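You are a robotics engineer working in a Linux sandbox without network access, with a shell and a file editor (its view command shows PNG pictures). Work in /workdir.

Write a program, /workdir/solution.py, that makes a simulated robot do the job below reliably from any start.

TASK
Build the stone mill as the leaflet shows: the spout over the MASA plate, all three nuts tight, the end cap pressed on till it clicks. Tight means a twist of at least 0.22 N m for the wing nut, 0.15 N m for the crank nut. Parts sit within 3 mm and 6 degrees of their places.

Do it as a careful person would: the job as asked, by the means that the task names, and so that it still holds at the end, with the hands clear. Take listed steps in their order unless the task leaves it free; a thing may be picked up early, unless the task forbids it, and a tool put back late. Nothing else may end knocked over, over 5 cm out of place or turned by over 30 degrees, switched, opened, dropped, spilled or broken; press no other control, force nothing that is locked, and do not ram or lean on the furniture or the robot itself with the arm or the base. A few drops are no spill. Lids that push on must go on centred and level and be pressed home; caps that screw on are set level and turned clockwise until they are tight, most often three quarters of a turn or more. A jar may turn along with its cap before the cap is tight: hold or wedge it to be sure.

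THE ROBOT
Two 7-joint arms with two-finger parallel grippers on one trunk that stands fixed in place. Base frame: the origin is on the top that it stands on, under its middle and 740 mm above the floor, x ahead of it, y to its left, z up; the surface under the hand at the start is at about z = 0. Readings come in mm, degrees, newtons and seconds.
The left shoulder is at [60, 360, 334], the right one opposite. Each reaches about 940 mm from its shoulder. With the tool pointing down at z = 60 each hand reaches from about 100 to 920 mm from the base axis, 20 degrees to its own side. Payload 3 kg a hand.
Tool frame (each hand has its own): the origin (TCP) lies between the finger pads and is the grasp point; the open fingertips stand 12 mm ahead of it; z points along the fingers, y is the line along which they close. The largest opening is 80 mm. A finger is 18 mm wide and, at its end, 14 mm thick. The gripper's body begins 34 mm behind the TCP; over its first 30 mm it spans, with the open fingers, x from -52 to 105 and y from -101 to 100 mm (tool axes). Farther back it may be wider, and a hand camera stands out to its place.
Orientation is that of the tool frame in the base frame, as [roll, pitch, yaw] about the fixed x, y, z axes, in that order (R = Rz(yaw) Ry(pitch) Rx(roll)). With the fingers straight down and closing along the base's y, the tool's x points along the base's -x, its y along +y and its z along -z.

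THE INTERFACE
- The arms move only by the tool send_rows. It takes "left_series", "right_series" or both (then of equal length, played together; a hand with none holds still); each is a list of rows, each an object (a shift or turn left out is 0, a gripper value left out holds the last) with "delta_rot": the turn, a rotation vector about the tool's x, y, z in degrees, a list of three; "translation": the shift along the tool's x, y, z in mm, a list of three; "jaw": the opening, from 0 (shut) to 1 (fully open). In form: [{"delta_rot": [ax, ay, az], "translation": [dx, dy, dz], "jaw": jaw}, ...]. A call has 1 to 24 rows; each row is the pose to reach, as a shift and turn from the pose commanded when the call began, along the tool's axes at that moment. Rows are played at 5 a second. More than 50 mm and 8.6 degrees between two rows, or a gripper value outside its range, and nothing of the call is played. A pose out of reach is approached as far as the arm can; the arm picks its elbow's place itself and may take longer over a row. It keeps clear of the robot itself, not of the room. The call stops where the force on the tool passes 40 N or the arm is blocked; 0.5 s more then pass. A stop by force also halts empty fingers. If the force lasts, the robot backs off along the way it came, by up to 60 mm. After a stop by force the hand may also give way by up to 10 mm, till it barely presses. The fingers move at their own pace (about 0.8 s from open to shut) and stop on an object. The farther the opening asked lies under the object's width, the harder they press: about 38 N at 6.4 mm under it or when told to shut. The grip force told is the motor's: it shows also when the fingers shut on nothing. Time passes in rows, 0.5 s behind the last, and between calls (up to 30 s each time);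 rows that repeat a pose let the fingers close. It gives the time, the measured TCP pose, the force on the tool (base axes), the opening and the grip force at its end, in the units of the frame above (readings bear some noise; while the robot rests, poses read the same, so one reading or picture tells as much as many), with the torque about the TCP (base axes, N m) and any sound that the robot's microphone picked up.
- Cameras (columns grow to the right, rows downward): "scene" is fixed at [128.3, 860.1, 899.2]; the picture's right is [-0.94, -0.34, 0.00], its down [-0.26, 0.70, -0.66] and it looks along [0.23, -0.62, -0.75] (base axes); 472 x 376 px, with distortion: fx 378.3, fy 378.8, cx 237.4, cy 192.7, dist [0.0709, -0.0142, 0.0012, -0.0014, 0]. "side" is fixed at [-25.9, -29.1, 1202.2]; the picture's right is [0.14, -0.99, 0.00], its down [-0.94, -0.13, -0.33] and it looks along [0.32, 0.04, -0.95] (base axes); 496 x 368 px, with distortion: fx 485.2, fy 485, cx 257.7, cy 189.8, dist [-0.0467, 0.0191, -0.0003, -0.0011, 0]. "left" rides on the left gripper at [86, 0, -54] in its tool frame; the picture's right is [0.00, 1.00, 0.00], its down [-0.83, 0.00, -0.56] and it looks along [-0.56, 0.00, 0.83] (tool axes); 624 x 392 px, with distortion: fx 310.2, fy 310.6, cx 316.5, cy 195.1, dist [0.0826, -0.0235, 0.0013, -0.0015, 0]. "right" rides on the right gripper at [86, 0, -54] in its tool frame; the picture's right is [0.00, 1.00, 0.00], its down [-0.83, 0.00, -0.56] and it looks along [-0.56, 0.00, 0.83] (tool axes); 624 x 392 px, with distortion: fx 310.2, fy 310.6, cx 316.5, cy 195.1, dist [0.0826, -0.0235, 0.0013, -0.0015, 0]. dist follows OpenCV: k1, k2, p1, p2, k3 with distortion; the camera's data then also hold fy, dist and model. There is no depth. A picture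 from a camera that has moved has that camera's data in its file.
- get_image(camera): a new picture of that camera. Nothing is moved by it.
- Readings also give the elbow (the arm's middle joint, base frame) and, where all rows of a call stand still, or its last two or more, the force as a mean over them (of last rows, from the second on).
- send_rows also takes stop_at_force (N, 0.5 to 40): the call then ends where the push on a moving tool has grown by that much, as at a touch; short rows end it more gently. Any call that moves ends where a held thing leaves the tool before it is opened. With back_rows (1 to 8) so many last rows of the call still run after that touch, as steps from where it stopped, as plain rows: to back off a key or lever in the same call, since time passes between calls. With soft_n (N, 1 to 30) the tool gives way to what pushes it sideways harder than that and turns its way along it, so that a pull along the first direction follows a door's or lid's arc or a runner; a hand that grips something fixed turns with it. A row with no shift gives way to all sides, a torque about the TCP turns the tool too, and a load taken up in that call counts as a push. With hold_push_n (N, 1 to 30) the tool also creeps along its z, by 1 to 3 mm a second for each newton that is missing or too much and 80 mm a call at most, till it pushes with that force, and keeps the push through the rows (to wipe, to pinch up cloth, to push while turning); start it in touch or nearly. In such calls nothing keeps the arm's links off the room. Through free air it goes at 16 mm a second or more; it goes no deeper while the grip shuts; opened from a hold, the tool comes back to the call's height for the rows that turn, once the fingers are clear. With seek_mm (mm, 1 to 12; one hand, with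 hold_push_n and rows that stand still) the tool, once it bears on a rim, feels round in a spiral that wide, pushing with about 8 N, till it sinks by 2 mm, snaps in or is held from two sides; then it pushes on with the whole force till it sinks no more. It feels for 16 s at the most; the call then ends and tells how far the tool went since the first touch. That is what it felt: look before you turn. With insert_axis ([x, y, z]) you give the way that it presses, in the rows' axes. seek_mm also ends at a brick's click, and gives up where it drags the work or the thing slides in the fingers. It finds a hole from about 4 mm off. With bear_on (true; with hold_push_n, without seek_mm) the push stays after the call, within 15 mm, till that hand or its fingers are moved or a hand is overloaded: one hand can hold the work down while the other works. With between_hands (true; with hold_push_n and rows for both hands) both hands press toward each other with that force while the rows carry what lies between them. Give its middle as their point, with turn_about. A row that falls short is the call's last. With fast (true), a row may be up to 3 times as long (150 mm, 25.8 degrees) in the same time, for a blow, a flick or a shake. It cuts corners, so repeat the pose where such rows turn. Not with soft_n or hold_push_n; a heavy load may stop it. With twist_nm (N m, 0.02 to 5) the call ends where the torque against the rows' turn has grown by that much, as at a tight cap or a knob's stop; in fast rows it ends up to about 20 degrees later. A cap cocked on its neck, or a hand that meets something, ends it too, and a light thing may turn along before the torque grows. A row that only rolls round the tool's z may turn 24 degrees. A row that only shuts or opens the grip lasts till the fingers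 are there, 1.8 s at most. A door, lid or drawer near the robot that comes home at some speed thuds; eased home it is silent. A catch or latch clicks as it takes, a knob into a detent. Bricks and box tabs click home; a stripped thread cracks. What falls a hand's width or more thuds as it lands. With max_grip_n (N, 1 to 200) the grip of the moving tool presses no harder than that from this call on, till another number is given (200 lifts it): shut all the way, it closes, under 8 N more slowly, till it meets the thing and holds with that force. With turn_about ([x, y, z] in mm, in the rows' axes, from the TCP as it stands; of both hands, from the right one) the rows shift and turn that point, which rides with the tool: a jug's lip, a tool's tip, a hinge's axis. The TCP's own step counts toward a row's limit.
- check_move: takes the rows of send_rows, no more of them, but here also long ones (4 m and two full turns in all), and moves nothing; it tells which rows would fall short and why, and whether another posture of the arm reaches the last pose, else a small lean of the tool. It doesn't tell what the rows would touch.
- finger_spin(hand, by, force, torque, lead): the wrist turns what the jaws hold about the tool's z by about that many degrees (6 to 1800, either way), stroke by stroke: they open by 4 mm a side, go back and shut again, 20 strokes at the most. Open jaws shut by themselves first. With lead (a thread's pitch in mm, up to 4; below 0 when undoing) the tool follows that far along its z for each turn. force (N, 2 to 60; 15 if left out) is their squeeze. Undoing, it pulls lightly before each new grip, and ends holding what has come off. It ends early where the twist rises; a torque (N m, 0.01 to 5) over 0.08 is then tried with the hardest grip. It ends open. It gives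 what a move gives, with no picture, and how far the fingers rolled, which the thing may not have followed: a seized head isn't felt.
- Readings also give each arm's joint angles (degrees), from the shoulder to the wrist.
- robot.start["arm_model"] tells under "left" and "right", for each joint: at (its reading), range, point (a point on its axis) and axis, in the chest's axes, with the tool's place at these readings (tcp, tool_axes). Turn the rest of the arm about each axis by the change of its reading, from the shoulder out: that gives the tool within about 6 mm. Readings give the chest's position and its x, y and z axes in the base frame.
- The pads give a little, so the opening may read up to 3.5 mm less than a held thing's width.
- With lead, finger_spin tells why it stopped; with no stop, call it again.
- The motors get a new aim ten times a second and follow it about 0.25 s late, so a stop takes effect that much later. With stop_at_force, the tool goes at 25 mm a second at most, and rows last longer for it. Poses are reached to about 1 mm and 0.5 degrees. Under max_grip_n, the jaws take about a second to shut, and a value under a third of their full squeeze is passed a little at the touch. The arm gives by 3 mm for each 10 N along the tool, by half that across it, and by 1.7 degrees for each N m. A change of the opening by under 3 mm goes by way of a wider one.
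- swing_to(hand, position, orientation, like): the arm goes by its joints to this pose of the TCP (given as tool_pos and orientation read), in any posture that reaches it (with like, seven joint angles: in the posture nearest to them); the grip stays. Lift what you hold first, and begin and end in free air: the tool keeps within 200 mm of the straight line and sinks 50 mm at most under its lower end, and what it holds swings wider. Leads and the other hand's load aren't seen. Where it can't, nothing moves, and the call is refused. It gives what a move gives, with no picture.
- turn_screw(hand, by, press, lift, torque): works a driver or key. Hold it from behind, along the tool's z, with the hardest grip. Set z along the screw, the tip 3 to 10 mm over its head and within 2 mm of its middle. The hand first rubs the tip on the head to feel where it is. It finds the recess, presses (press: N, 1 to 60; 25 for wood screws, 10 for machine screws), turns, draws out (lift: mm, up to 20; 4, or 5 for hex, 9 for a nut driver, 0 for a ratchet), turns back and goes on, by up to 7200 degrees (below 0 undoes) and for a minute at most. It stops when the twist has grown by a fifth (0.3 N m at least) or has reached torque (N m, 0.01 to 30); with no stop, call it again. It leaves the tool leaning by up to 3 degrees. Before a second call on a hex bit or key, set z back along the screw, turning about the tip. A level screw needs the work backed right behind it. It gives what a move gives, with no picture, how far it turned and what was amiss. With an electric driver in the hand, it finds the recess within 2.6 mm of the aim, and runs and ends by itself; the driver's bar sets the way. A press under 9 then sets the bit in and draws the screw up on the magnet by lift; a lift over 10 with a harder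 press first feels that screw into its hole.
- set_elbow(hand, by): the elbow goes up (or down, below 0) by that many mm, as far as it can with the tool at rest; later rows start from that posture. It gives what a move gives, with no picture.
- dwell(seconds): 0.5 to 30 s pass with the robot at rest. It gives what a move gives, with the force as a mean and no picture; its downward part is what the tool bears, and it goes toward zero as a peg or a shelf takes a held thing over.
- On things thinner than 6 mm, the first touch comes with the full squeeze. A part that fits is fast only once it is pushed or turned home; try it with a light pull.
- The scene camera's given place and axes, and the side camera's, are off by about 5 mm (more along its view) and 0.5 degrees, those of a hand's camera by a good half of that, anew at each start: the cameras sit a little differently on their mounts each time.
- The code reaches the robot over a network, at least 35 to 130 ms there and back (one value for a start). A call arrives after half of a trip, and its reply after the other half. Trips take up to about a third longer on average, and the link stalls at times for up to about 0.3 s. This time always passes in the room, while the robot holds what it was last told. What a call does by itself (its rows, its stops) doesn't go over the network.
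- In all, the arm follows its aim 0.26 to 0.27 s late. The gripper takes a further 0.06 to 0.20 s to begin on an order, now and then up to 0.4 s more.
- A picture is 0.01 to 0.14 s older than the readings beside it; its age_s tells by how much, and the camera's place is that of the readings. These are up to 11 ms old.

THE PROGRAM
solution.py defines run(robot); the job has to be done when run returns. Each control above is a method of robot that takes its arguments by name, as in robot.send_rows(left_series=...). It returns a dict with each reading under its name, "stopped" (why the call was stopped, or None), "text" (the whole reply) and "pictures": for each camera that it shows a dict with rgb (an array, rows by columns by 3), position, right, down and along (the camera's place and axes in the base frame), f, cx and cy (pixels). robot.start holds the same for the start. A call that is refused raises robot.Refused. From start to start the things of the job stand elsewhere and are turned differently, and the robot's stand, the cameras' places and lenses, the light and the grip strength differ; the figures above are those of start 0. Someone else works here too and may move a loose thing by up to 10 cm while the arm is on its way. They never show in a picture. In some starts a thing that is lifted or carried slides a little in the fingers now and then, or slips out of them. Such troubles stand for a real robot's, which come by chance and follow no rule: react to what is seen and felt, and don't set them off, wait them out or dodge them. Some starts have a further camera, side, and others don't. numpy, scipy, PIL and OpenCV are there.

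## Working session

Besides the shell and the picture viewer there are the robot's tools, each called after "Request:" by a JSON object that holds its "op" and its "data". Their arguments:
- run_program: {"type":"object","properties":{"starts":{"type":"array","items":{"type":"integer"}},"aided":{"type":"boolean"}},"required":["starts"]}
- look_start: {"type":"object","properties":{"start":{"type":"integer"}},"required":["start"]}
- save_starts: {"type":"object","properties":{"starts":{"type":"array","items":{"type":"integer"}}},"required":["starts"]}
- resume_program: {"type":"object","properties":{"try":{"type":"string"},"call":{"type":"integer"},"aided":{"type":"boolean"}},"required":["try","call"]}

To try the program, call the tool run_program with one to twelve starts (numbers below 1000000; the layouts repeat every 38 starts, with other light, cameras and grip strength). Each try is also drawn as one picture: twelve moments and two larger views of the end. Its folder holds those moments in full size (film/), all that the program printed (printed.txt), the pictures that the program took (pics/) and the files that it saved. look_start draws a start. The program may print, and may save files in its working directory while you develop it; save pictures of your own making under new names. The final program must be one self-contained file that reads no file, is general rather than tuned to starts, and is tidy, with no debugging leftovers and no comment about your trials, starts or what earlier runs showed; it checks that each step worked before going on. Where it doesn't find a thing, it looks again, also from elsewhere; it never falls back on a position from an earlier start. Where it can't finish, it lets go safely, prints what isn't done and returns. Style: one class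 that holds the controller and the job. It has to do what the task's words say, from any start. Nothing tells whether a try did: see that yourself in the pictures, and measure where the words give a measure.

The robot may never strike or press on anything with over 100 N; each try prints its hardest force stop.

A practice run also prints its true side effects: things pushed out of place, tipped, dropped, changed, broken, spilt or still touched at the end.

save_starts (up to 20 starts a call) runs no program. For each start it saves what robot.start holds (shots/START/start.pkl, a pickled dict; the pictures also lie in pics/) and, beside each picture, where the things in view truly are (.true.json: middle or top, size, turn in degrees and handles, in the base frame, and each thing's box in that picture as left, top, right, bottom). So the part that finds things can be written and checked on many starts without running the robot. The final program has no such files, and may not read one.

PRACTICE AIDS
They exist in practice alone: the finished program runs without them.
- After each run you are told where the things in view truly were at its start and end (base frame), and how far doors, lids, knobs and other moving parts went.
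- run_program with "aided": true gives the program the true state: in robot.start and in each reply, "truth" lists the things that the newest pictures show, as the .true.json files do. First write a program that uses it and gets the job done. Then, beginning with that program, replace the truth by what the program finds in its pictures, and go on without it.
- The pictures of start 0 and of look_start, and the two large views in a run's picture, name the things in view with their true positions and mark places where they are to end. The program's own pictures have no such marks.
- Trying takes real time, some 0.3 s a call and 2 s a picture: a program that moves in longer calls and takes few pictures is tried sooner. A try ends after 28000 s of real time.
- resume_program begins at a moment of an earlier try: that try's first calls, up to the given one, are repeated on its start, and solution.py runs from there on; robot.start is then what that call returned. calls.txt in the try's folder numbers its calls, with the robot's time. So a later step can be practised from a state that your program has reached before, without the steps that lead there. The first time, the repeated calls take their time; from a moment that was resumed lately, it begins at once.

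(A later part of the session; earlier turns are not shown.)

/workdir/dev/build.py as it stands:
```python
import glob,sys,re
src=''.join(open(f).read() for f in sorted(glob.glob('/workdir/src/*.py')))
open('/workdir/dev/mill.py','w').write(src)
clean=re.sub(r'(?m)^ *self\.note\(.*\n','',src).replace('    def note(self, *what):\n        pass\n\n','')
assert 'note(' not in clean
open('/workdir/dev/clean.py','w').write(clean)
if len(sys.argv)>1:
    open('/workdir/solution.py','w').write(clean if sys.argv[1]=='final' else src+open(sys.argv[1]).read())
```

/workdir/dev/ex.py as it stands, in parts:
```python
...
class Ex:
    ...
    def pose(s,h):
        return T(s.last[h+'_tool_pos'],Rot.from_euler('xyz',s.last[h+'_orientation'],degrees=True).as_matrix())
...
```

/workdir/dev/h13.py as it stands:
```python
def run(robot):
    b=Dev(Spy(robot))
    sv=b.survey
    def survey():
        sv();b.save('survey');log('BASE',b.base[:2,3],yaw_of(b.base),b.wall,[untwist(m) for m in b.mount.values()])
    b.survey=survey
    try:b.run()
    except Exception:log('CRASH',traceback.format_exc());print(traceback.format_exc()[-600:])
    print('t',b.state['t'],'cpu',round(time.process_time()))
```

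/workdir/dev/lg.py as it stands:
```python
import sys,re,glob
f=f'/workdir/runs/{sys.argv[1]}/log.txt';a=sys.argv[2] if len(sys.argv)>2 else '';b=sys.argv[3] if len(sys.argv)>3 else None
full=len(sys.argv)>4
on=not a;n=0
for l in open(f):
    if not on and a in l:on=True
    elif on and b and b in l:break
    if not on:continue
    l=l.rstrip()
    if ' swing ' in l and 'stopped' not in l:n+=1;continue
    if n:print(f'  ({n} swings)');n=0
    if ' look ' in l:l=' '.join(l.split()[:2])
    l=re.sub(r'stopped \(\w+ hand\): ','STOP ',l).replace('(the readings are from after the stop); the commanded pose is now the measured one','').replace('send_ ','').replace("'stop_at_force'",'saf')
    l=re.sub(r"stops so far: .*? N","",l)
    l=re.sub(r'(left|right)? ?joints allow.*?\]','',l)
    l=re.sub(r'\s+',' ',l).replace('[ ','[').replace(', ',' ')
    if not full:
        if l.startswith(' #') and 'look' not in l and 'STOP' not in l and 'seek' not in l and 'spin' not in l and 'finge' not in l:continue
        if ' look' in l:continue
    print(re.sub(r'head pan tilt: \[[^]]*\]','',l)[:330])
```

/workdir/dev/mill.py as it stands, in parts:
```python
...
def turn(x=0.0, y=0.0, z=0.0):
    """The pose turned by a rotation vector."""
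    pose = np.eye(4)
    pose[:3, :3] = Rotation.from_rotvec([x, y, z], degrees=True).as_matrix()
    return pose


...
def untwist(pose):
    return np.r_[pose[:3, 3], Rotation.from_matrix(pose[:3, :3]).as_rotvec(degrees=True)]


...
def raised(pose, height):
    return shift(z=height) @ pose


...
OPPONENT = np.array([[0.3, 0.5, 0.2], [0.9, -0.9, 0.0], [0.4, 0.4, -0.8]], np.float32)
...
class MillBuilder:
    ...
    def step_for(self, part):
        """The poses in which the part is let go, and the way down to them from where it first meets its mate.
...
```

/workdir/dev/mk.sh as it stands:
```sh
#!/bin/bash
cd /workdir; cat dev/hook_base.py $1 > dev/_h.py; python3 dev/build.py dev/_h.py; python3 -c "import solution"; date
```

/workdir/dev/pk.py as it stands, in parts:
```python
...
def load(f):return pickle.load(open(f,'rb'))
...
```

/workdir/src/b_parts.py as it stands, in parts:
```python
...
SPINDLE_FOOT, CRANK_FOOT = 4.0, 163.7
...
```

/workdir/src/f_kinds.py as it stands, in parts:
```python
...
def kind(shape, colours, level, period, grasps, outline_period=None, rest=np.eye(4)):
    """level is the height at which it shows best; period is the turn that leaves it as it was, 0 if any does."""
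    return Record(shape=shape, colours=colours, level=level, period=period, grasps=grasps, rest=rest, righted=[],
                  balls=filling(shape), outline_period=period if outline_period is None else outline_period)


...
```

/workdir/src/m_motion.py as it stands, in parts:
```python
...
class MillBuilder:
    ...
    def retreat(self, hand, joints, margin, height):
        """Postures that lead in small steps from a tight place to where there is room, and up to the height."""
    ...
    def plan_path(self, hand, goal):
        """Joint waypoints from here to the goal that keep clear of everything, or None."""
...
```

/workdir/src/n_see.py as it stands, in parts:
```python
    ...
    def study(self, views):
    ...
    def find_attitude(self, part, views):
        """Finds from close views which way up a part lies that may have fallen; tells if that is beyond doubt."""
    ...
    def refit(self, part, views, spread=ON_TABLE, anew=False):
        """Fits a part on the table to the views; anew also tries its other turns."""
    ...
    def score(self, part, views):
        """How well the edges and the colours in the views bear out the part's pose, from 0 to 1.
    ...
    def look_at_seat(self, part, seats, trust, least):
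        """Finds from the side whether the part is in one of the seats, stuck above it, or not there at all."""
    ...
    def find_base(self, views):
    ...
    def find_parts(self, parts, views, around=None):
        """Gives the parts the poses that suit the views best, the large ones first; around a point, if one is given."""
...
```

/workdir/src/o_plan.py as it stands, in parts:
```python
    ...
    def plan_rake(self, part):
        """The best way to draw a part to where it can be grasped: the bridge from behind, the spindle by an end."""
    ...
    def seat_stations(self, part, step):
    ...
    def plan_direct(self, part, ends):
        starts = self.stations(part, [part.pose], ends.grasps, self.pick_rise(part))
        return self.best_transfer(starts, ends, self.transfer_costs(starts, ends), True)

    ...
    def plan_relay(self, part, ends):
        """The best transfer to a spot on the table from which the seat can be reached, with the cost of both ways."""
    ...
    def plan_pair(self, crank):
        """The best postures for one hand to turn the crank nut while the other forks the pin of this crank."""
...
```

```bash
cd /workdir; grep -l "seek_mm" runs/*/log.txt | head -30; grep -h "seek_mm" runs/*/log.txt | cut -c1-420 | head -20
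```

```text
runs/013_start1/log.txt
  #150 358.6 send_ r n4 [0. 0. 0.][0. 0. 0.] {'hold_push_n': 10, 'seek_mm': 3, 'insert_axis': [-0.01883424776076203, 0.031444921549473204, 0.9993280182302667]} -> [274.1, 77.2, 44.4] [179.5, 0.4, -125.8] F[-1.5, 2.6, 5.6] M[-0.18, 0.08, 0.11] o2.6 g23.5  right joints allow a turn about the tool's z of: [150.0, -260.0] the right tool went since the first touch: [-1.0, -3.5, -0.9]
  #152 370.5 send_ r n4 [0. 0. 0.][0. 0. 0.] {'hold_push_n': 10, 'seek_mm': 3, 'insert_axis': [0.0021155823762739573, -0.0034465761441528305, 0.9999918226786111]} -> [276.1, 80.3, 43.9] [-179.8, -0.6, -128.1] F[0.7, 0.1, -1.1] M[0.02, 0.01, 0.01] o2.5 g24.1 stopped in row 4 (right hand): it sank and bears again, or is held from two sides; the commanded pose is now the measured one right joints allow a turn about the 
  #154 388.6 send_ r n4 [0. 0. 0.][0. 0. 0.] {'hold_push_n': 10, 'seek_mm': 3, 'insert_axis': [-0.00835869131561722, 0.008768225406667952, 0.999926622559229]} -> [274.4, 77.5, 43.2] [-179.3, -1.1, -125.3] F[-8.9, -0.5, 6.9] M[0.17, -0.03, -0.32] o2.6 g24.3  right joints allow a turn about the tool's z of: [150.0, -260.0] the right tool went since the first touch: [-1.3, -2.9, -0.5]
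  #156 406.7 send_ r n4 [0. 0. 0.][0. 0. 0.] {'hold_push_n': 10, 'seek_mm': 3, 'insert_axis': [-0.01883034600238065, 0.012254719178605452, 0.9997475881077599]} -> [273.2, 76.5, 42.7] [-179.2, 1.2, -124.1] F[-11.7, 5.3, 4.8] M[0.18, 0.02, -0.34] o2.6 g24.4  right joints allow a turn about the tool's z of: [150.0, -260.0] the right tool went since the first touch: [-1.3, -1.1, -0.6]
  #197 461.6 send_ l n4 [0. 0. 0.][0. 0. 0.] {'hold_push_n': 10, 'seek_mm': 3, 'insert_axis': [-0.20351488754701305, 0.0002072433974203875, 0.9790718296411665]} -> [297.9, 31.1, 50.6] [177.5, -10.6, 90.4] F[-0.8, -2.1, -5.3] M[-0.04, 0.22, -0.03] o37.7 g24.2 stopped in row 4 (left hand): it sank and bears again, or is held from two sides; the commanded pose is now the measured one left joints allow a turn about the t
  #199 467.6 send_ l n4 [0. 0. 0.][0. 0. 0.] {'hold_push_n': 10, 'seek_mm': 3, 'insert_axis': [-0.19321535300505013, -0.03574028382332864, 0.9805052062459239]} -> [299.9, 30.9, 50.0] [179.1, -11.0, 90.0] F[-0.2, -1.6, -5.6] M[-0.03, 0.21, -0.04] o37.7 g23.5 stopped in row 4 (left hand): it sank and bears again, or is held from two sides; the commanded pose is now the measured one left joints allow a turn about the to
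  #241 536.7 send_ l n4 [0. 0. 0.][0. 0. 0.] {'hold_push_n': 10, 'seek_mm': 3, 'insert_axis': [0.7486085753013675, 0.023189589781896634, 0.6626065528735773]} -> [344.3, 27.9, 130.8] [-177.1, 57.1, -2.6] F[0.7, 0.8, -0.1] M[0.0, 0.09, -0.01] o11.6 g24.0 stopped in row 4 (left hand): it sank and bears again, or is held from two sides; the commanded pose is now the measured one left joints allow a turn about the tool's 
  #279 612.5 send_ r n4 [0. 0. 0.][0. 0. 0.] {'hold_push_n': 10, 'seek_mm': 3, 'insert_axis': [-0.6874352499452766, -0.001013765289640578, 0.7262449651547427]} -> [339.1, 30.2, 110.6] [179.8, -43.3, 173.6] F[-0.1, 2.1, 0.5] M[0.04, 0.02, 0.0] o51.1 g22.6  right joints allow a turn about the tool's z of: [90.0, -300.0] the right tool went since the first touch: [2.7, 0.0, 0.1]
  #281 630.8 send_ r n4 [0. 0. 0.][0. 0. 0.] {'hold_push_n': 10, 'seek_mm': 3, 'insert_axis': [-0.68489977017096, 0.0027982328959503737, 0.7286319199104764]} -> [339.7, 27.0, 110.5] [-179.9, -43.3, 173.0] F[2.5, -0.2, 3.5] M[0.07, 0.0, 0.0] o51.1 g22.9  right joints allow a turn about the tool's z of: [90.0, -300.0] the right tool went since the first touch: [0.0, -2.8, 0.0]
  #283 648.9 send_ r n4 [0. 0. 0.][0. 0. 0.] {'hold_push_n': 10, 'seek_mm': 3, 'insert_axis': [-0.6848947405036235, -0.0022825624367974755, 0.7286384455538952]} -> [339.2, 23.2, 110.3] [179.8, -43.5, 174.7] F[1.8, -0.5, 1.1] M[0.01, -0.07, 0.08] o51.1 g22.6  right joints allow a turn about the tool's z of: [90.0, -300.0] the right tool went since the first touch: [0.4, -2.9, 0.0]
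  #285 667.0 send_ r n4 [0. 0. 0.][0. 0. 0.] {'hold_push_n': 10, 'seek_mm': 3, 'insert_axis': [-0.6874327545863446, -0.0035457908287113457, 0.7262393787789467]} -> [341.3, 24.0, 110.4] [-179.8, -43.4, 174.6] F[-3.0, 0.6, 4.2] M[0.1, -0.11, 0.06] o51.1 g23.1  right joints allow a turn about the tool's z of: [90.0, -300.0] the right tool went since the first touch: [2.4, 1.0, 0.0]
```

```bash
cd /workdir; python3 - <<'EOF'
import glob,re,collections
st=collections.defaultdict(list)
for f in sorted(glob.glob('runs/03[2-7]_start*/log.txt')):
    part=None;n=0
    for l in open(f):
        s=l.strip()
        if s.startswith('PART'):part=s[5:];n=0
        if s.startswith('felt') and int(s.split()[1])>0:n+=1
        if s.startswith('seated at'):st[part].append(n);n=0
        if 'would not go down' in s:st[part].append(-n);n=0
for k,v in st.items():print(k,sorted(v))
EOF
```

```text
trough [0, 0, 0, 0, 0, 0, 0, 0, 0, 0, 0, 0, 0, 0, 0, 0, 0, 0, 1, 1, 1, 1, 1, 1, 1, 2, 2, 2, 2, 2, 2, 2, 2, 3, 3, 3, 3, 4, 7]
bed stone [0, 0, 0, 0, 0, 0, 0, 0, 0, 0, 0, 0, 1, 1, 1, 1, 1, 1, 1, 1, 1, 1, 1, 1, 1, 1, 1, 2, 2, 2, 2, 3, 3, 3, 3, 4, 7, 10, 15]
spindle [0, 0, 0, 0, 0, 0, 0, 0, 0, 0, 0, 0, 0, 0, 0, 0, 0, 0, 0, 0, 0, 0, 0, 0, 0, 0, 0, 0, 0, 0, 1, 1, 1, 1, 1, 2, 2, 2]
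runner stone [0, 0, 0, 0, 0, 0, 0, 0, 0, 0, 0, 0, 0, 0, 0, 0, 0, 0, 0, 0, 0, 0, 0, 0, 1, 1, 1, 1, 2, 2, 2, 3, 3, 4, 5, 6, 6, 6]
feed worm [0, 0, 0, 0, 0, 0, 0, 0, 0, 0, 0, 0, 0, 0, 0, 0, 0, 0, 0, 0, 1, 1, 1, 1, 1, 1, 1, 3, 3, 4, 4, 5, 7, 7, 9, 10, 11, 21]
hopper [0, 0, 0, 0, 0, 0, 0, 0, 0, 0, 0, 0, 0, 0, 0, 0, 0, 0, 0, 0, 0, 0, 0, 0, 0, 0, 0, 0, 0, 0, 0, 0, 0, 0, 0, 0, 1, 3]
bridge [0, 0, 0, 0, 0, 0, 0, 0, 0, 0, 0, 0, 0, 0, 0, 0, 0, 0, 0, 0, 0, 0, 0, 0, 0, 0, 0, 1, 1, 1, 1, 1, 2, 3, 3, 4, 4, 4]
bush [0, 0, 0, 0, 0, 0, 0, 0, 0, 0, 0, 0, 0, 0, 0, 0, 1, 1, 1, 1, 1, 1, 1, 1, 1, 2, 2, 3, 3, 3, 3, 3, 3, 3, 3, 3, 6]
first wing nut [0, 0, 0, 0, 0, 0, 0, 0, 0, 0, 0, 0, 0, 0, 0, 0, 0, 0, 0, 0, 0, 0, 0, 0, 0, 0, 0, 0, 0, 0, 0, 0, 0, 0, 0, 2, 2]
second wing nut [0, 0, 0, 0, 0, 0, 0, 0, 0, 0, 0, 0, 0, 0, 0, 0, 0, 0, 0, 0, 0, 0, 0, 0, 0, 0, 0, 0, 0, 0, 1, 1, 1, 1, 1, 2]
crank [-14, -14, -14, -14, 0, 0, 0, 0, 0, 0, 0, 0, 0, 0, 0, 0, 0, 0, 0, 0, 0, 0, 0, 0, 0, 0, 0, 1, 1, 2, 2, 2, 2, 3, 3, 4, 11, 14]
crank nut [-18, -14, -14, -14, 0, 0, 0, 0, 0, 0, 0, 0, 0, 0, 0, 0, 0, 0, 0, 0, 1, 1, 1, 1, 1, 2, 2, 2, 3, 3, 3, 3, 3, 3, 5, 5, 5, 11]
grip [-40, 0, 0, 0, 0, 0, 0, 0, 0, 0, 0, 0, 0, 0, 0, 0, 0, 0, 0, 0, 0, 0, 0, 0, 0, 0, 0, 0, 0, 0, 0, 0, 1, 1, 5]
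end cap [0, 0, 0, 0, 0, 0, 0, 0, 0, 0, 0, 0, 0, 0, 0, 0, 0, 0, 0, 0, 0, 0, 0, 0, 0, 0, 0, 0, 0, 0, 0, 0, 0, 14]
```

```bash
cd /workdir; grep -c "crank nut would not" runs/03[2-7]_start*/log.txt | grep -v ":0"; python3 dev/lg.py 032_start41 "PART crank nut" "PART grip" | grep -E "grasp|seated at|TROUBLE|drift" | head -60; python3 - <<'EOF'
import glob,re,collections,ast
for f in sorted(glob.glob('runs/03[2-7]_start*/log.txt')):
    part=None;n=0
    for l in open(f):
        s=l.strip()
        if s.startswith('PART'):part=s[5:];n=0
        if s.startswith('felt') and int(s.split()[1])>0:n+=1
        if s.startswith('grasp'):g=s
        if s.startswith('seated at') and part=='crank nut':print(f[5:16],n,s[:60],g[:30]);n=0
EOF
```

```text
runs/032_start41/log.txt:7
runs/034_start60/log.txt:1
 grasp [-0.33 0.03 0.02 -0.06 0.1 -0.03] 0.59 25.0
 TROUBLE the crank nut slipped out of the fingers
 grasp [-0.76 0.09 -0.16 0.12 -0.12 0.06] 0.56 24.6
 grasp [0.74 -0.09 0.61 0.11 -0.15 -0.16] 0.49 24.8
 grasp [-0.44 0.26 0.72 -0.07 0.28 -0.07] 0.41 24.7
 TROUBLE the crank nut slipped out of the fingers
 grasp [-0.25 0.2 -1.19 0.14 0.23 -0.05] 0.43 24.9
 grasp [2.16 0.02 -0.36 -0.01 0.0 -0.1] 0.34 24.9
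 drift [0.22 -0.35 0.46 -0.02 0.0 0.0] 0.56
 drift [0.3 -0.26 0.44 -0.02 0.0 0.01] 0.59
 drift [0.18 -0.22 0.48 -0.03 0.0 0.01] 0.57
 drift [0.24 -0.47 0.55 -0.03 0.0 0.01] 0.62
 drift [0.25 -0.39 0.54 -0.02 0.0 0.01] 0.58
 drift [0.18 -0.25 0.45 -0.02 0.0 0.01] 0.57
 drift [0.28 -0.23 0.44 -0.02 -0.0 0.01] 0.58
 TROUBLE the crank nut would not go down
 grasp [1.92 -0.09 -0.19 0.03 -0.06 -0.09] 0.36 24.9
 drift [0.14 0.19 0.1 0.01 -0.0 -0.0] 0.54
 drift [0.05 0.14 0.08 0.01 -0.0 -0.0] 0.51
 drift [0.12 0.0 0.02 -0.0 -0.0 -0.0] 0.39
 drift [0.1 0.08 0.03 0.0 -0.0 -0.0] 0.34
 drift [0.09 0.07 0.03 0.0 -0.0 0.0] 0.4
 drift [0.09 0.11 0.04 0.0 -0.0 -0.0] 0.38
 drift [0.08 0.01 0.03 -0.0 -0.0 -0.0] 0.4
 TROUBLE the crank nut would not go down
 grasp [1.67 -0.02 -0.19 -0.01 0.0 -0.12] 0.36 24.9
 drift [-0.01 -0.1 0.3 -0.01 -0.0 -0.0] 0.71
 drift [-0.15 -0.26 0.28 -0.01 -0.0 0.01] 0.72
 drift [-0.0 -0.21 0.28 -0.01 -0.01 -0.0] 0.69
 TROUBLE the crank nut went past its seat
 grasp [1.01 0.24 -0.04 -0.07 -0.23 -0.28] 0.33 25.0
 drift [0.1 0.21 0.74 0.01 -0.0 0.0] 0.7
 drift [-0.14 0.4 0.72 0.02 0.0 0.01] 0.71
 drift [0.09 0.25 0.59 0.02 0.0 0.02] 0.73
 drift [0.11 0.19 0.69 0.01 0.0 0.01] 0.73
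 drift [0.25 0.23 0.67 0.01 -0.0 0.01] 0.72
 drift [0.13 0.31 0.71 0.02 -0.0 0.01] 0.73
 drift [0.19 0.11 0.72 0.01 -0.0 0.01] 0.72
 TROUBLE the crank nut would not go down
 grasp [2.13 0.06 -0.42 -0.09 -0.03 0.23] 0.36 25.2
 drift [0.14 -0.01 0.17 0.0 -0.01 0.0] 0.47
 drift [-0.06 -0.02 0.29 0.0 0.0 0.0] 0.35
 TROUBLE the crank nut went past its seat
 grasp [1.22 -0.21 -0.22 0.14 0.11 0.1] 0.26 25.3
 drift [0.23 0.53 0.43 0.03 -0.02 0.01] 0.67
 drift [0.15 0.17 0.32 0.01 -0.01 0.0] 0.72
 drift [0.35 0.15 0.48 0.01 -0.02 -0.01] 0.69
 drift [0.13 0.19 0.5 0.01 -0.01 -0.01] 0.71
 drift [0.5 0.32 0.42 0.02 -0.03 0.0] 0.64
 seated at [1.32 -1.7 187.37 -0.06 -0.05 -151.23]
 drift [0.13 -0.04 0.73 0.0 -0.0 0.0] 0.75
 pair {'hand': 'left' 'helper': 'right' 'grasp': namespace(pose=array([[1. -0. -0. 0.],
 TROUBLE the crank nut would not get tight
 drift [0.02 -0.19 0.6 -0.01 -0.0 -0.01] 0.74
 pair {'hand': 'left' 'helper': 'right' 'grasp': namespace(pose=array([[1. -0. -0. 0.],
 TROUBLE the crank nut would not get tight
 drift [-0.26 -0.24 0.68 -0.01 0.01 0.0] 0.72
 pair {'hand': 'left' 'helper': 'right' 'grasp': namespace(pose=array([[1. -0. -0. 0.],
 TROUBLE the crank nut would not get tight
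 drift [-0.11 -0.27 0.72 -0.01 0.0 0.0] 0.76
032_start16 0 seated at [-0.13, -0.38, 188.96, 0.03, -0.31, 172.83] grasp [-0.04, -0.08, -0.2, -0.
032_start41 57 seated at [1.32, -1.7, 187.37, -0.06, -0.05, -151.23] grasp [1.22, -0.21, -0.22, 0.1
032_start48 1 seated at [0.39, 0.18, 188.29, -0.04, 0.2, 56.53] grasp [0.1, -0.02, 0.09, 0.12,
032_start58 0 seated at [0.22, -0.19, 188.19, 0.02, 0.09, 25.66] grasp [-0.22, -0.18, -0.18, -0
032_start65 0 seated at [-0.64, -0.1, 188.55, 0.18, -0.18, -47.97] grasp [-0.09, 0.15, -0.19, -0.
032_start66 3 seated at [0.14, 0.17, 188.52, 0.06, -0.02, -47.9] grasp [0.37, 0.09, -0.36, -0.0
032_start71 2 seated at [1.11, 1.06, 188.53, -0.02, -0.22, -23.59] grasp [0.04, -0.14, -0.19, 0.0
032_start73 2 seated at [-0.13, 0.18, 188.24, 0.14, 0.04, 31.37] grasp [-0.6, 0.02, 0.67, 0.14,
033_start38 0 seated at [0.29, -0.5, 188.79, 0.03, 0.04, 27.79] grasp [-1.21, -0.05, 0.13, 0.1
033_start39 0 seated at [-0.22, 0.36, 188.97, -0.02, 0.31, 91.71] grasp [-0.3, 0.15, -0.44, 0.09
033_start40 0 seated at [-0.16, 0.21, 188.21, 0.06, -0.01, 58.46] grasp [0.04, 0.08, -0.15, 0.13
033_start43 0 seated at [0.3, 0.38, 188.04, 0.2, 0.08, 85.04] grasp [0.66, -0.02, 0.2, -0.08
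033_start44 1 seated at [0.97, 0.15, 188.21, -0.01, 0.01, 68.37] grasp [-0.07, -0.19, -0.32, 0.
033_start45 0 seated at [0.06, -0.42, 188.77, -0.07, 0.11, 24.66] grasp [-0.3, 0.0, 0.44, 0.1, -
033_start46 5 seated at [0.31, -0.08, 188.53, -0.23, -0.14, -156.39] grasp [-0.11, 0.21, -0.58, 0.0
033_start49 0 seated at [-0.53, -0.09, 188.25, 0.07, -0.22, 38.19] grasp [0.2, -0.04, 0.32, -0.08
034_start50 1 seated at [0.65, 0.7, 188.52, -0.08, 0.07, 25.79] grasp [0.4, -0.01, -0.18, 0.05
034_start53 3 seated at [-0.01, -0.15, 188.48, 0.3, -0.01, -21.36] grasp [-0.39, 0.03, 0.36, -0.1
034_start54 0 seated at [0.16, -0.53, 188.39, 0.13, 0.01, -35.52] grasp [-0.3, -0.04, 0.19, -0.0
034_start56 3 seated at [-0.98, -0.5, 188.85, -0.1, -0.03, 39.38] grasp [-0.18, 0.01, 1.2, 0.12,
034_start60 19 seated at [0.34, -0.13, 189.47, 0.16, 0.21, 115.18] grasp [-1.53, -0.02, 0.96, -0.
034_start61 5 seated at [-0.63, 1.11, 188.3, 0.12, 0.13, 90.71] grasp [0.21, -0.15, 0.23, -0.2
034_start63 0 seated at [0.16, -1.11, 188.62, 0.09, -0.05, 54.88] grasp [0.49, 0.13, 0.27, -0.06
034_start67 0 seated at [0.1, -0.21, 188.5, 0.01, 0.25, -86.97] grasp [0.09, -0.02, -0.14, -0.
034_start68 0 seated at [0.53, 0.73, 187.9, 0.03, -0.13, -155.04] grasp [-0.41, -0.11, -0.08, -0
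037_start10 2 seated at [0.1, -0.09, 188.58, -0.01, 0.03, 39.96] grasp [0.63, -0.1, 0.25, 0.03,
037_start74 1 seated at [0.42, -0.13, 188.53, 0.04, 0.14, -63.16] grasp [0.04, 0.07, -0.16, -0.0
037_start75 3 seated at [-0.06, 0.23, 188.81, -0.12, 0.0, 25.06] grasp [-1.07, 0.1, 0.87, 0.11,
037_start76 0 seated at [-0.12, -0.53, 188.46, -0.05, -0.19, 15.82] grasp [0.17, -0.14, 0.66, -0.0
037_start77 3 seated at [-0.21, -0.4, 189.32, 0.1, 0.07, 96.12] grasp [-0.73, 0.22, 0.08, 0.01
037_start78 3 seated at [-0.39, -1.12, 189.74, 0.01, -0.16, 39.11] grasp [-0.25, 0.12, -0.49, -0.
037_start80 0 seated at [0.08, 0.17, 189.35, 0.07, 0.18, 143.51] grasp [-0.44, 0.21, 0.13, 0.05
037_start90 0 seated at [0.0, -1.31, 189.13, -0.07, 0.15, -97.47] grasp [0.34, -0.05, 0.08, -0.1
037_start97 1 seated at [0.08, -0.49, 189.23, -0.08, -0.1, -139.53] grasp [-0.89, 0.02, 0.58, -0.0
```

```bash
cd /workdir; cat dev/t73.py; echo ------; cat dev/t29.py | head -70; ls runs/037_start74 | head -60
```

```text
from t60 import *
def restore(run,ck):
    s=int(run.split('start')[1]);b=world(s%38);b.__class__=E;b.out=[];b.q=[]
    d=pickle.load(open(f'/workdir/runs/{run}/ck_{ck}.pkl','rb'))
    for k,v in d.items():setattr(b,k,v)
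    for p in b.parts.values():
        p.shape=KINDS[p.sort].shape
        if not p.kind.righted:p.kind=KINDS[p.sort]
    b.fixtures={k:({'base':BASE,'leaflet':LEAFLET}[k],P) for k,(s,P) in b.fixtures.items()};b.unseen=[]
    return b
def trace(b,part,views,true):
    around=np.r_[true,0.]
    grid=table_grid(around[0]+np.array([-240,240]),around[1]+np.array([-240,240]));b.mask(views,b.bodies())
    i=tuple(np.round((around[:2]-grid[0,0,:2])/CELL).astype(int))
    lp=large_patches(views,grid,b.bodies());sort=part.kind
    ev,w=level_map(views,[share_of(tints_of(v),sort.colours) for v in views],grid,sort.level)
    print('large',lp[i],'weight',w[i],'ev',ev[i[0]-5:i[0]+6,i[1]-5:i[1]+6].mean())
    for e in b.candidates(sort,views,grid,~lp):print('  cand',e.pose[:2,3],round(e.score,2),b.taken(part,e.pose))
    return [np.uint8(255*np.dstack([ev,ev,np.maximum(ev,lp*.5)]).clip(0,1)[::-1,::-1])]
if __name__=='__main__':
    b=restore('034_start52','trouble1');print(b.wall,b.fixtures['leaflet'][1][:2,3]);ims=[]
    for n in (23,25,399,405):ims+=trace(b,b.parts['bush'],[V('034_start52',n)],(626,-301))
    b=restore('034_start62','trouble1');print(b.wall)
    for n in (467,469,509):ims+=trace(b,b.parts['second wing nut'],[V('034_start62',n)],(286,64))
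    mont([cv2.resize(i,(400,400)) for i in ims],'/workdir/v/a.png',4)
------
# offline emulation of the whole job: planning + paths
from t13 import *
class Emu(MillBuilder):
    def note(self,*a):pass
    def go(self,hand,q,alone=True):
        o=self.other(hand)
        if alone and not self.parked(o):self.go(o,np.r_[-65,READY,np.clip(self.joints(o)[6],-120,30)],False)
        t=time.time()
        for k in range(3):
            if self.plan_path(hand,q):break
            self.out.append('NOWAY')
        self.tp=getattr(self,'tp',0)+time.time()-t
        if time.time()-t>12:
            self.out.append(f'path{time.time()-t:.0f}s');pickle.dump(({k:v for k,v in vars(self).items() if k!='robot'}|{'state':{k:v for k,v in self.state.items() if k!='pictures'}},hand,q),open(f'/tmp/paths/{self.s}_{len(self.out)}.pkl','wb'))
        self.state[hand+'_joint angles']=q
    def pick(self,part,move):
        self.state[move.hand+'_opening']=move.grasp.opening;self.go(move.hand,move.pick_joints)
        self.state[move.hand+'_opening']=move.grasp.width;self.load[move.hand]=Record(part=part,pose=inv(move.grasp.pose))
        T=move.pose@move.grasp.pose;lean=np.degrees(np.arcsin(np.clip(T[2,0],-1,1)))
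        if move.cost>6 or not move.final:self.out.append(f"{part.name.replace(' ','')[:7]}{'' if move.final else '>'}{move.hand[0]}{lean:.0f}({move.cost:.0f})")
    def put_down(self,part,move):
        self.go(move.hand,move.place_joints);self.load[move.hand]=None;part.pose=move.pose;part.relays+=1
    def persist(self,part,work):
        try:
            for _ in range(5):
                if work(part):return
            raise Trouble('loop')
        except Trouble as e:
            self.out.append(f'FAIL[{part.name} @{(apply(part.pose,part.shape.middle)-self.base[:3,3])[:2].round().tolist()} {str(e)[:18]}]');self.failed(part)
    def failed(self,part):
        st=self.step_for(part);part.pose=raised(st.poses[0],-st.short);part.seated=True
    def fit_part(self,part):
        if part.sort=='bridge' and self.hold_cost(part)>12:
            m=self.plan_rake(part);self.out.append(f'RAKE{m.cost:.0f}');self.state[m.hand+'_opening']=61;self.go(m.hand,m.pick_joints);part.pose=m.pose;return False
        st=self.step_for(part);move=self.plan_transfer(part,self.seat_stations(part,st));self.pick(part,move);self.put_down(part,move)
        if move.final:part.pose=raised(move.pose,-st.short-8*('wing' in part.name));part.seated=True
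        if move.final and part.sort=='crank nut':
            m=self.plan_pair(self.parts['crank'].pose@turn(z=-4));self.out.append(f'pair{m.cost:.0f}')
            if np.isfinite(m.cost):
                self.state[m.hand+'_opening']=37;self.go(m.hand,m.pick_joints)
                self.state[m.hand+'_joint angles']=solve_joints(self.arms[m.hand],(m.pose@m.grasp.pose)[None],m.pick_joints[None])[0][0]
                self.state[m.helper+'_opening']=36;self.go(m.helper,m.fork_joints,False);self.go(m.helper,np.array([-65,-15,0,115,0,80,-45.]),False)
        return move.final
def emu(s):
    b=world(s);b.__class__=Emu;b.out=[];b.s=s;return b
if __name__=='__main__':
    for s in map(int,sys.argv[1:]):
        b=emu(s);t0=time.time();b.make_room();b.out.append('|')
        for p in b.parts.values():b.persist(p,b.fit_part)
        print(s,b.base[:2,3].astype(int),f'{time.time()-t0:.0f}s ({b.tp:.0f})',' '.join(b.out),flush=True)
calls.txt
ck_bedstone.pkl
ck_bridge.pkl
ck_bush.pkl
ck_crank.pkl
ck_cranknut.pkl
ck_endcap.pkl
ck_feedworm.pkl
ck_firstwingnut.pkl
ck_grip.pkl
ck_hopper.pkl
ck_runnerstone.pkl
ck_secondwingnut.pkl
ck_spindle.pkl
ck_spindle_aside.pkl
ck_survey.pkl
ck_trouble1.pkl
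ck_trouble2.pkl
ck_trough.pkl
film
film.png
log.txt
pics
printed.txt
solution.py
v005_-look_from_above.pkl
v008_-look_from_above.pkl
v010_-look_from_above.pkl
v012_-look_from_above.pkl
v014_-look_from_above.pkl
v016_-look_from_above.pkl
v018_-look_from_above.pkl
v020_-look_from_above.pkl
v022_-look_from_above.pkl
v028_-look_from_above.pkl
v030_-look_from_above.pkl
v035_grip-look_from_above.pkl
v037_secondwingnut-look_from_above.pkl
v040_trough-look_from_above.pkl
v042_bedstone-look_from_above.pkl
v044_endcap-look_from_above.pkl
v048_spindle-look_from_above.pkl
v056_firstwingnut-look_from_above.pkl
v064_crank-look_from_above.pkl
v070_bush-look_from_above.pkl
v072_cranknut-look_from_above.pkl
v074_feedworm-look_from_above.pkl
v077_runnerstone-look_from_above.pkl
v079_hopper-look_from_above.pkl
v082_bridge-look_from_above.pkl
v091_spindle-come_down.pkl
v101_spindle-look_from_above.pkl
v103_spindle-look_from_above.pkl
v111_spindle-come_down.pkl
v113_spindle-come_down.pkl
v116_spindle-pick.pkl
v125_spindle-carry.pkl
v131_spindle-carry.pkl
v135_spindle-put_down.pkl
v138_spindle-come_down.pkl
```

```bash
cd /workdir; cat > dev/reg.py <<'EOF'
import sys,glob,pickle,types,time,numpy as np,cv2
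src=''.join(open(f).read() for f in sorted(glob.glob(sys.argv[1]+'/*.py')))
M=types.ModuleType('M');exec(src,M.__dict__);globals().update({k:v for k,v in M.__dict__.items() if not k.startswith('__')})
np.set_printoptions(precision=3,suppress=True,linewidth=200)
run='/workdir/runs/037_start74'
st=pickle.load(open('/workdir/shots/36/start.pkl','rb')) if glob.glob('/workdir/shots/36/start.pkl') else None
class R:
    Refused=KeyError;start=st
b=MillBuilder(R)
def V(f):
    d=pickle.load(open(f,'rb'));d['rgb']=cv2.imdecode(d['rgb'],1)
    d['tones']=cv2.GaussianBlur(d['rgb'].astype(np.float32)@OPPONENT.T,(0,0),0.6);d['tints']=None
    return Record(**d)
views=[V(f) for f in sorted(glob.glob(run+'/v0*_-look*'))]
b.base=b.find_base(views[:1]);b.study(views)
print(b.base[:2,3],b.wall,b.clutter.distances.sum(),b.fixtures['leaflet'][1][:2,3])
for p in b.parts.values():print(p.name,None if p.pose is None else untwist(p.pose))
p=b.parts['first wing nut'];vs=[V(f) for f in glob.glob(run+'/v056*')]
print(b.find_attitude(p,vs),untwist(p.pose));b.refit(p,vs,anew=True);print(b.score(p,vs))
b.find_parts([b.parts['bush']],vs,p.pose[:3,3])
for n in ('spindle','bridge'):
    p=b.parts[n];p.shunned=[('left',p.pose@p.kind.grasps[0].pose)];e=b.seat_stations(p,b.step_for(p));m=b.plan_relay(p,e);print(n,m.cost,b.plan_direct(p,e).cost,b.plan_rake(p).cost)
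m=b.plan_pair(raised(b.base,CRANK_FOOT)@turn(z=100));print(m.cost)
print(b.plan_path(m.hand,m.pick_joints),b.retreat(m.hand,m.pick_joints,28,380)[-1])
b.look_from_above=lambda *a,**k:[V(f) for f in sorted(glob.glob(run+'/v*bush-check_seat*'))]
p=b.parts['bush'];b.look_at_seat(p,[raised(b.base,140)],1.5,.15);print(p.seated,p.pose)
EOF
export OMP_NUM_THREADS=1 OPENBLAS_NUM_THREADS=1; (python3 dev/reg.py src > /tmp/new.txt 2>&1 &) ; python3 dev/reg.py dev/src_bak_039 > /tmp/old.txt 2>&1; sleep 8; cat /tmp/new.txt; diff /tmp/old.txt /tmp/new.txt && echo SAME
```

```text
[384.983 380.547] 745.9833484292565 123021993.86388333 [638.962 380.949]
trough [192.313 633.8     0.     -0.      0.    -94.641]
bed stone [469.758 615.713   0.     -0.      0.     -1.649]
spindle [267.447 459.148   6.     68.724  69.638 -68.724]
runner stone [511.938 100.063  -0.     -0.      0.     -0.734]
feed worm [177.718 174.574  -0.      0.      0.      2.793]
hopper [289.867  43.745   0.     -0.     -0.     -0.038]
bridge [576.221 -52.745  -0.     -0.     -0.    172.149]
bush [367.553 191.194   0.     -0.     -0.     -0.004]
first wing nut [161.13  428.202  -0.     -0.      0.    128.085]
second wing nut [656.518 741.347  -0.     -0.      0.     77.083]
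crank [225.176 264.961   0.     -0.     -0.      2.493]
crank nut [276.615 176.458   0.     -0.     -0.      0.074]
grip [444.893 811.086  -0.     -0.     -0.     -0.096]
end cap [323.662 541.605  -0.     -0.     -0.     -0.003]
True [160.379 428.204   0.      0.     -0.    126.592]
0.643247470772459
spindle 11.81970090517609 12.86422158733398 24.09901839350949
bridge 4.725736530699009 3.7602082443172664 1.405967544182892
5.82845297008639
[array([ 38.166, -44.882, -44.577, 162.298, -35.503,  58.519, -56.379])] [ 33.921 -54.795 -30.581 151.435 -29.973  56.557 -54.794]
True [[  1.      0.001   0.002 385.349]
 [ -0.001   1.     -0.006 379.744]
 [ -0.002   0.006   1.    140.482]
 [  0.      0.      0.      1.   ]]
SAME
```

```bash
cd /workdir; dev/mk.sh dev/h13.py; cp -r src dev/src_bak_040; cp dev/clean.py dev/clean_040.py
```

```text
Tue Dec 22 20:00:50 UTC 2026
```

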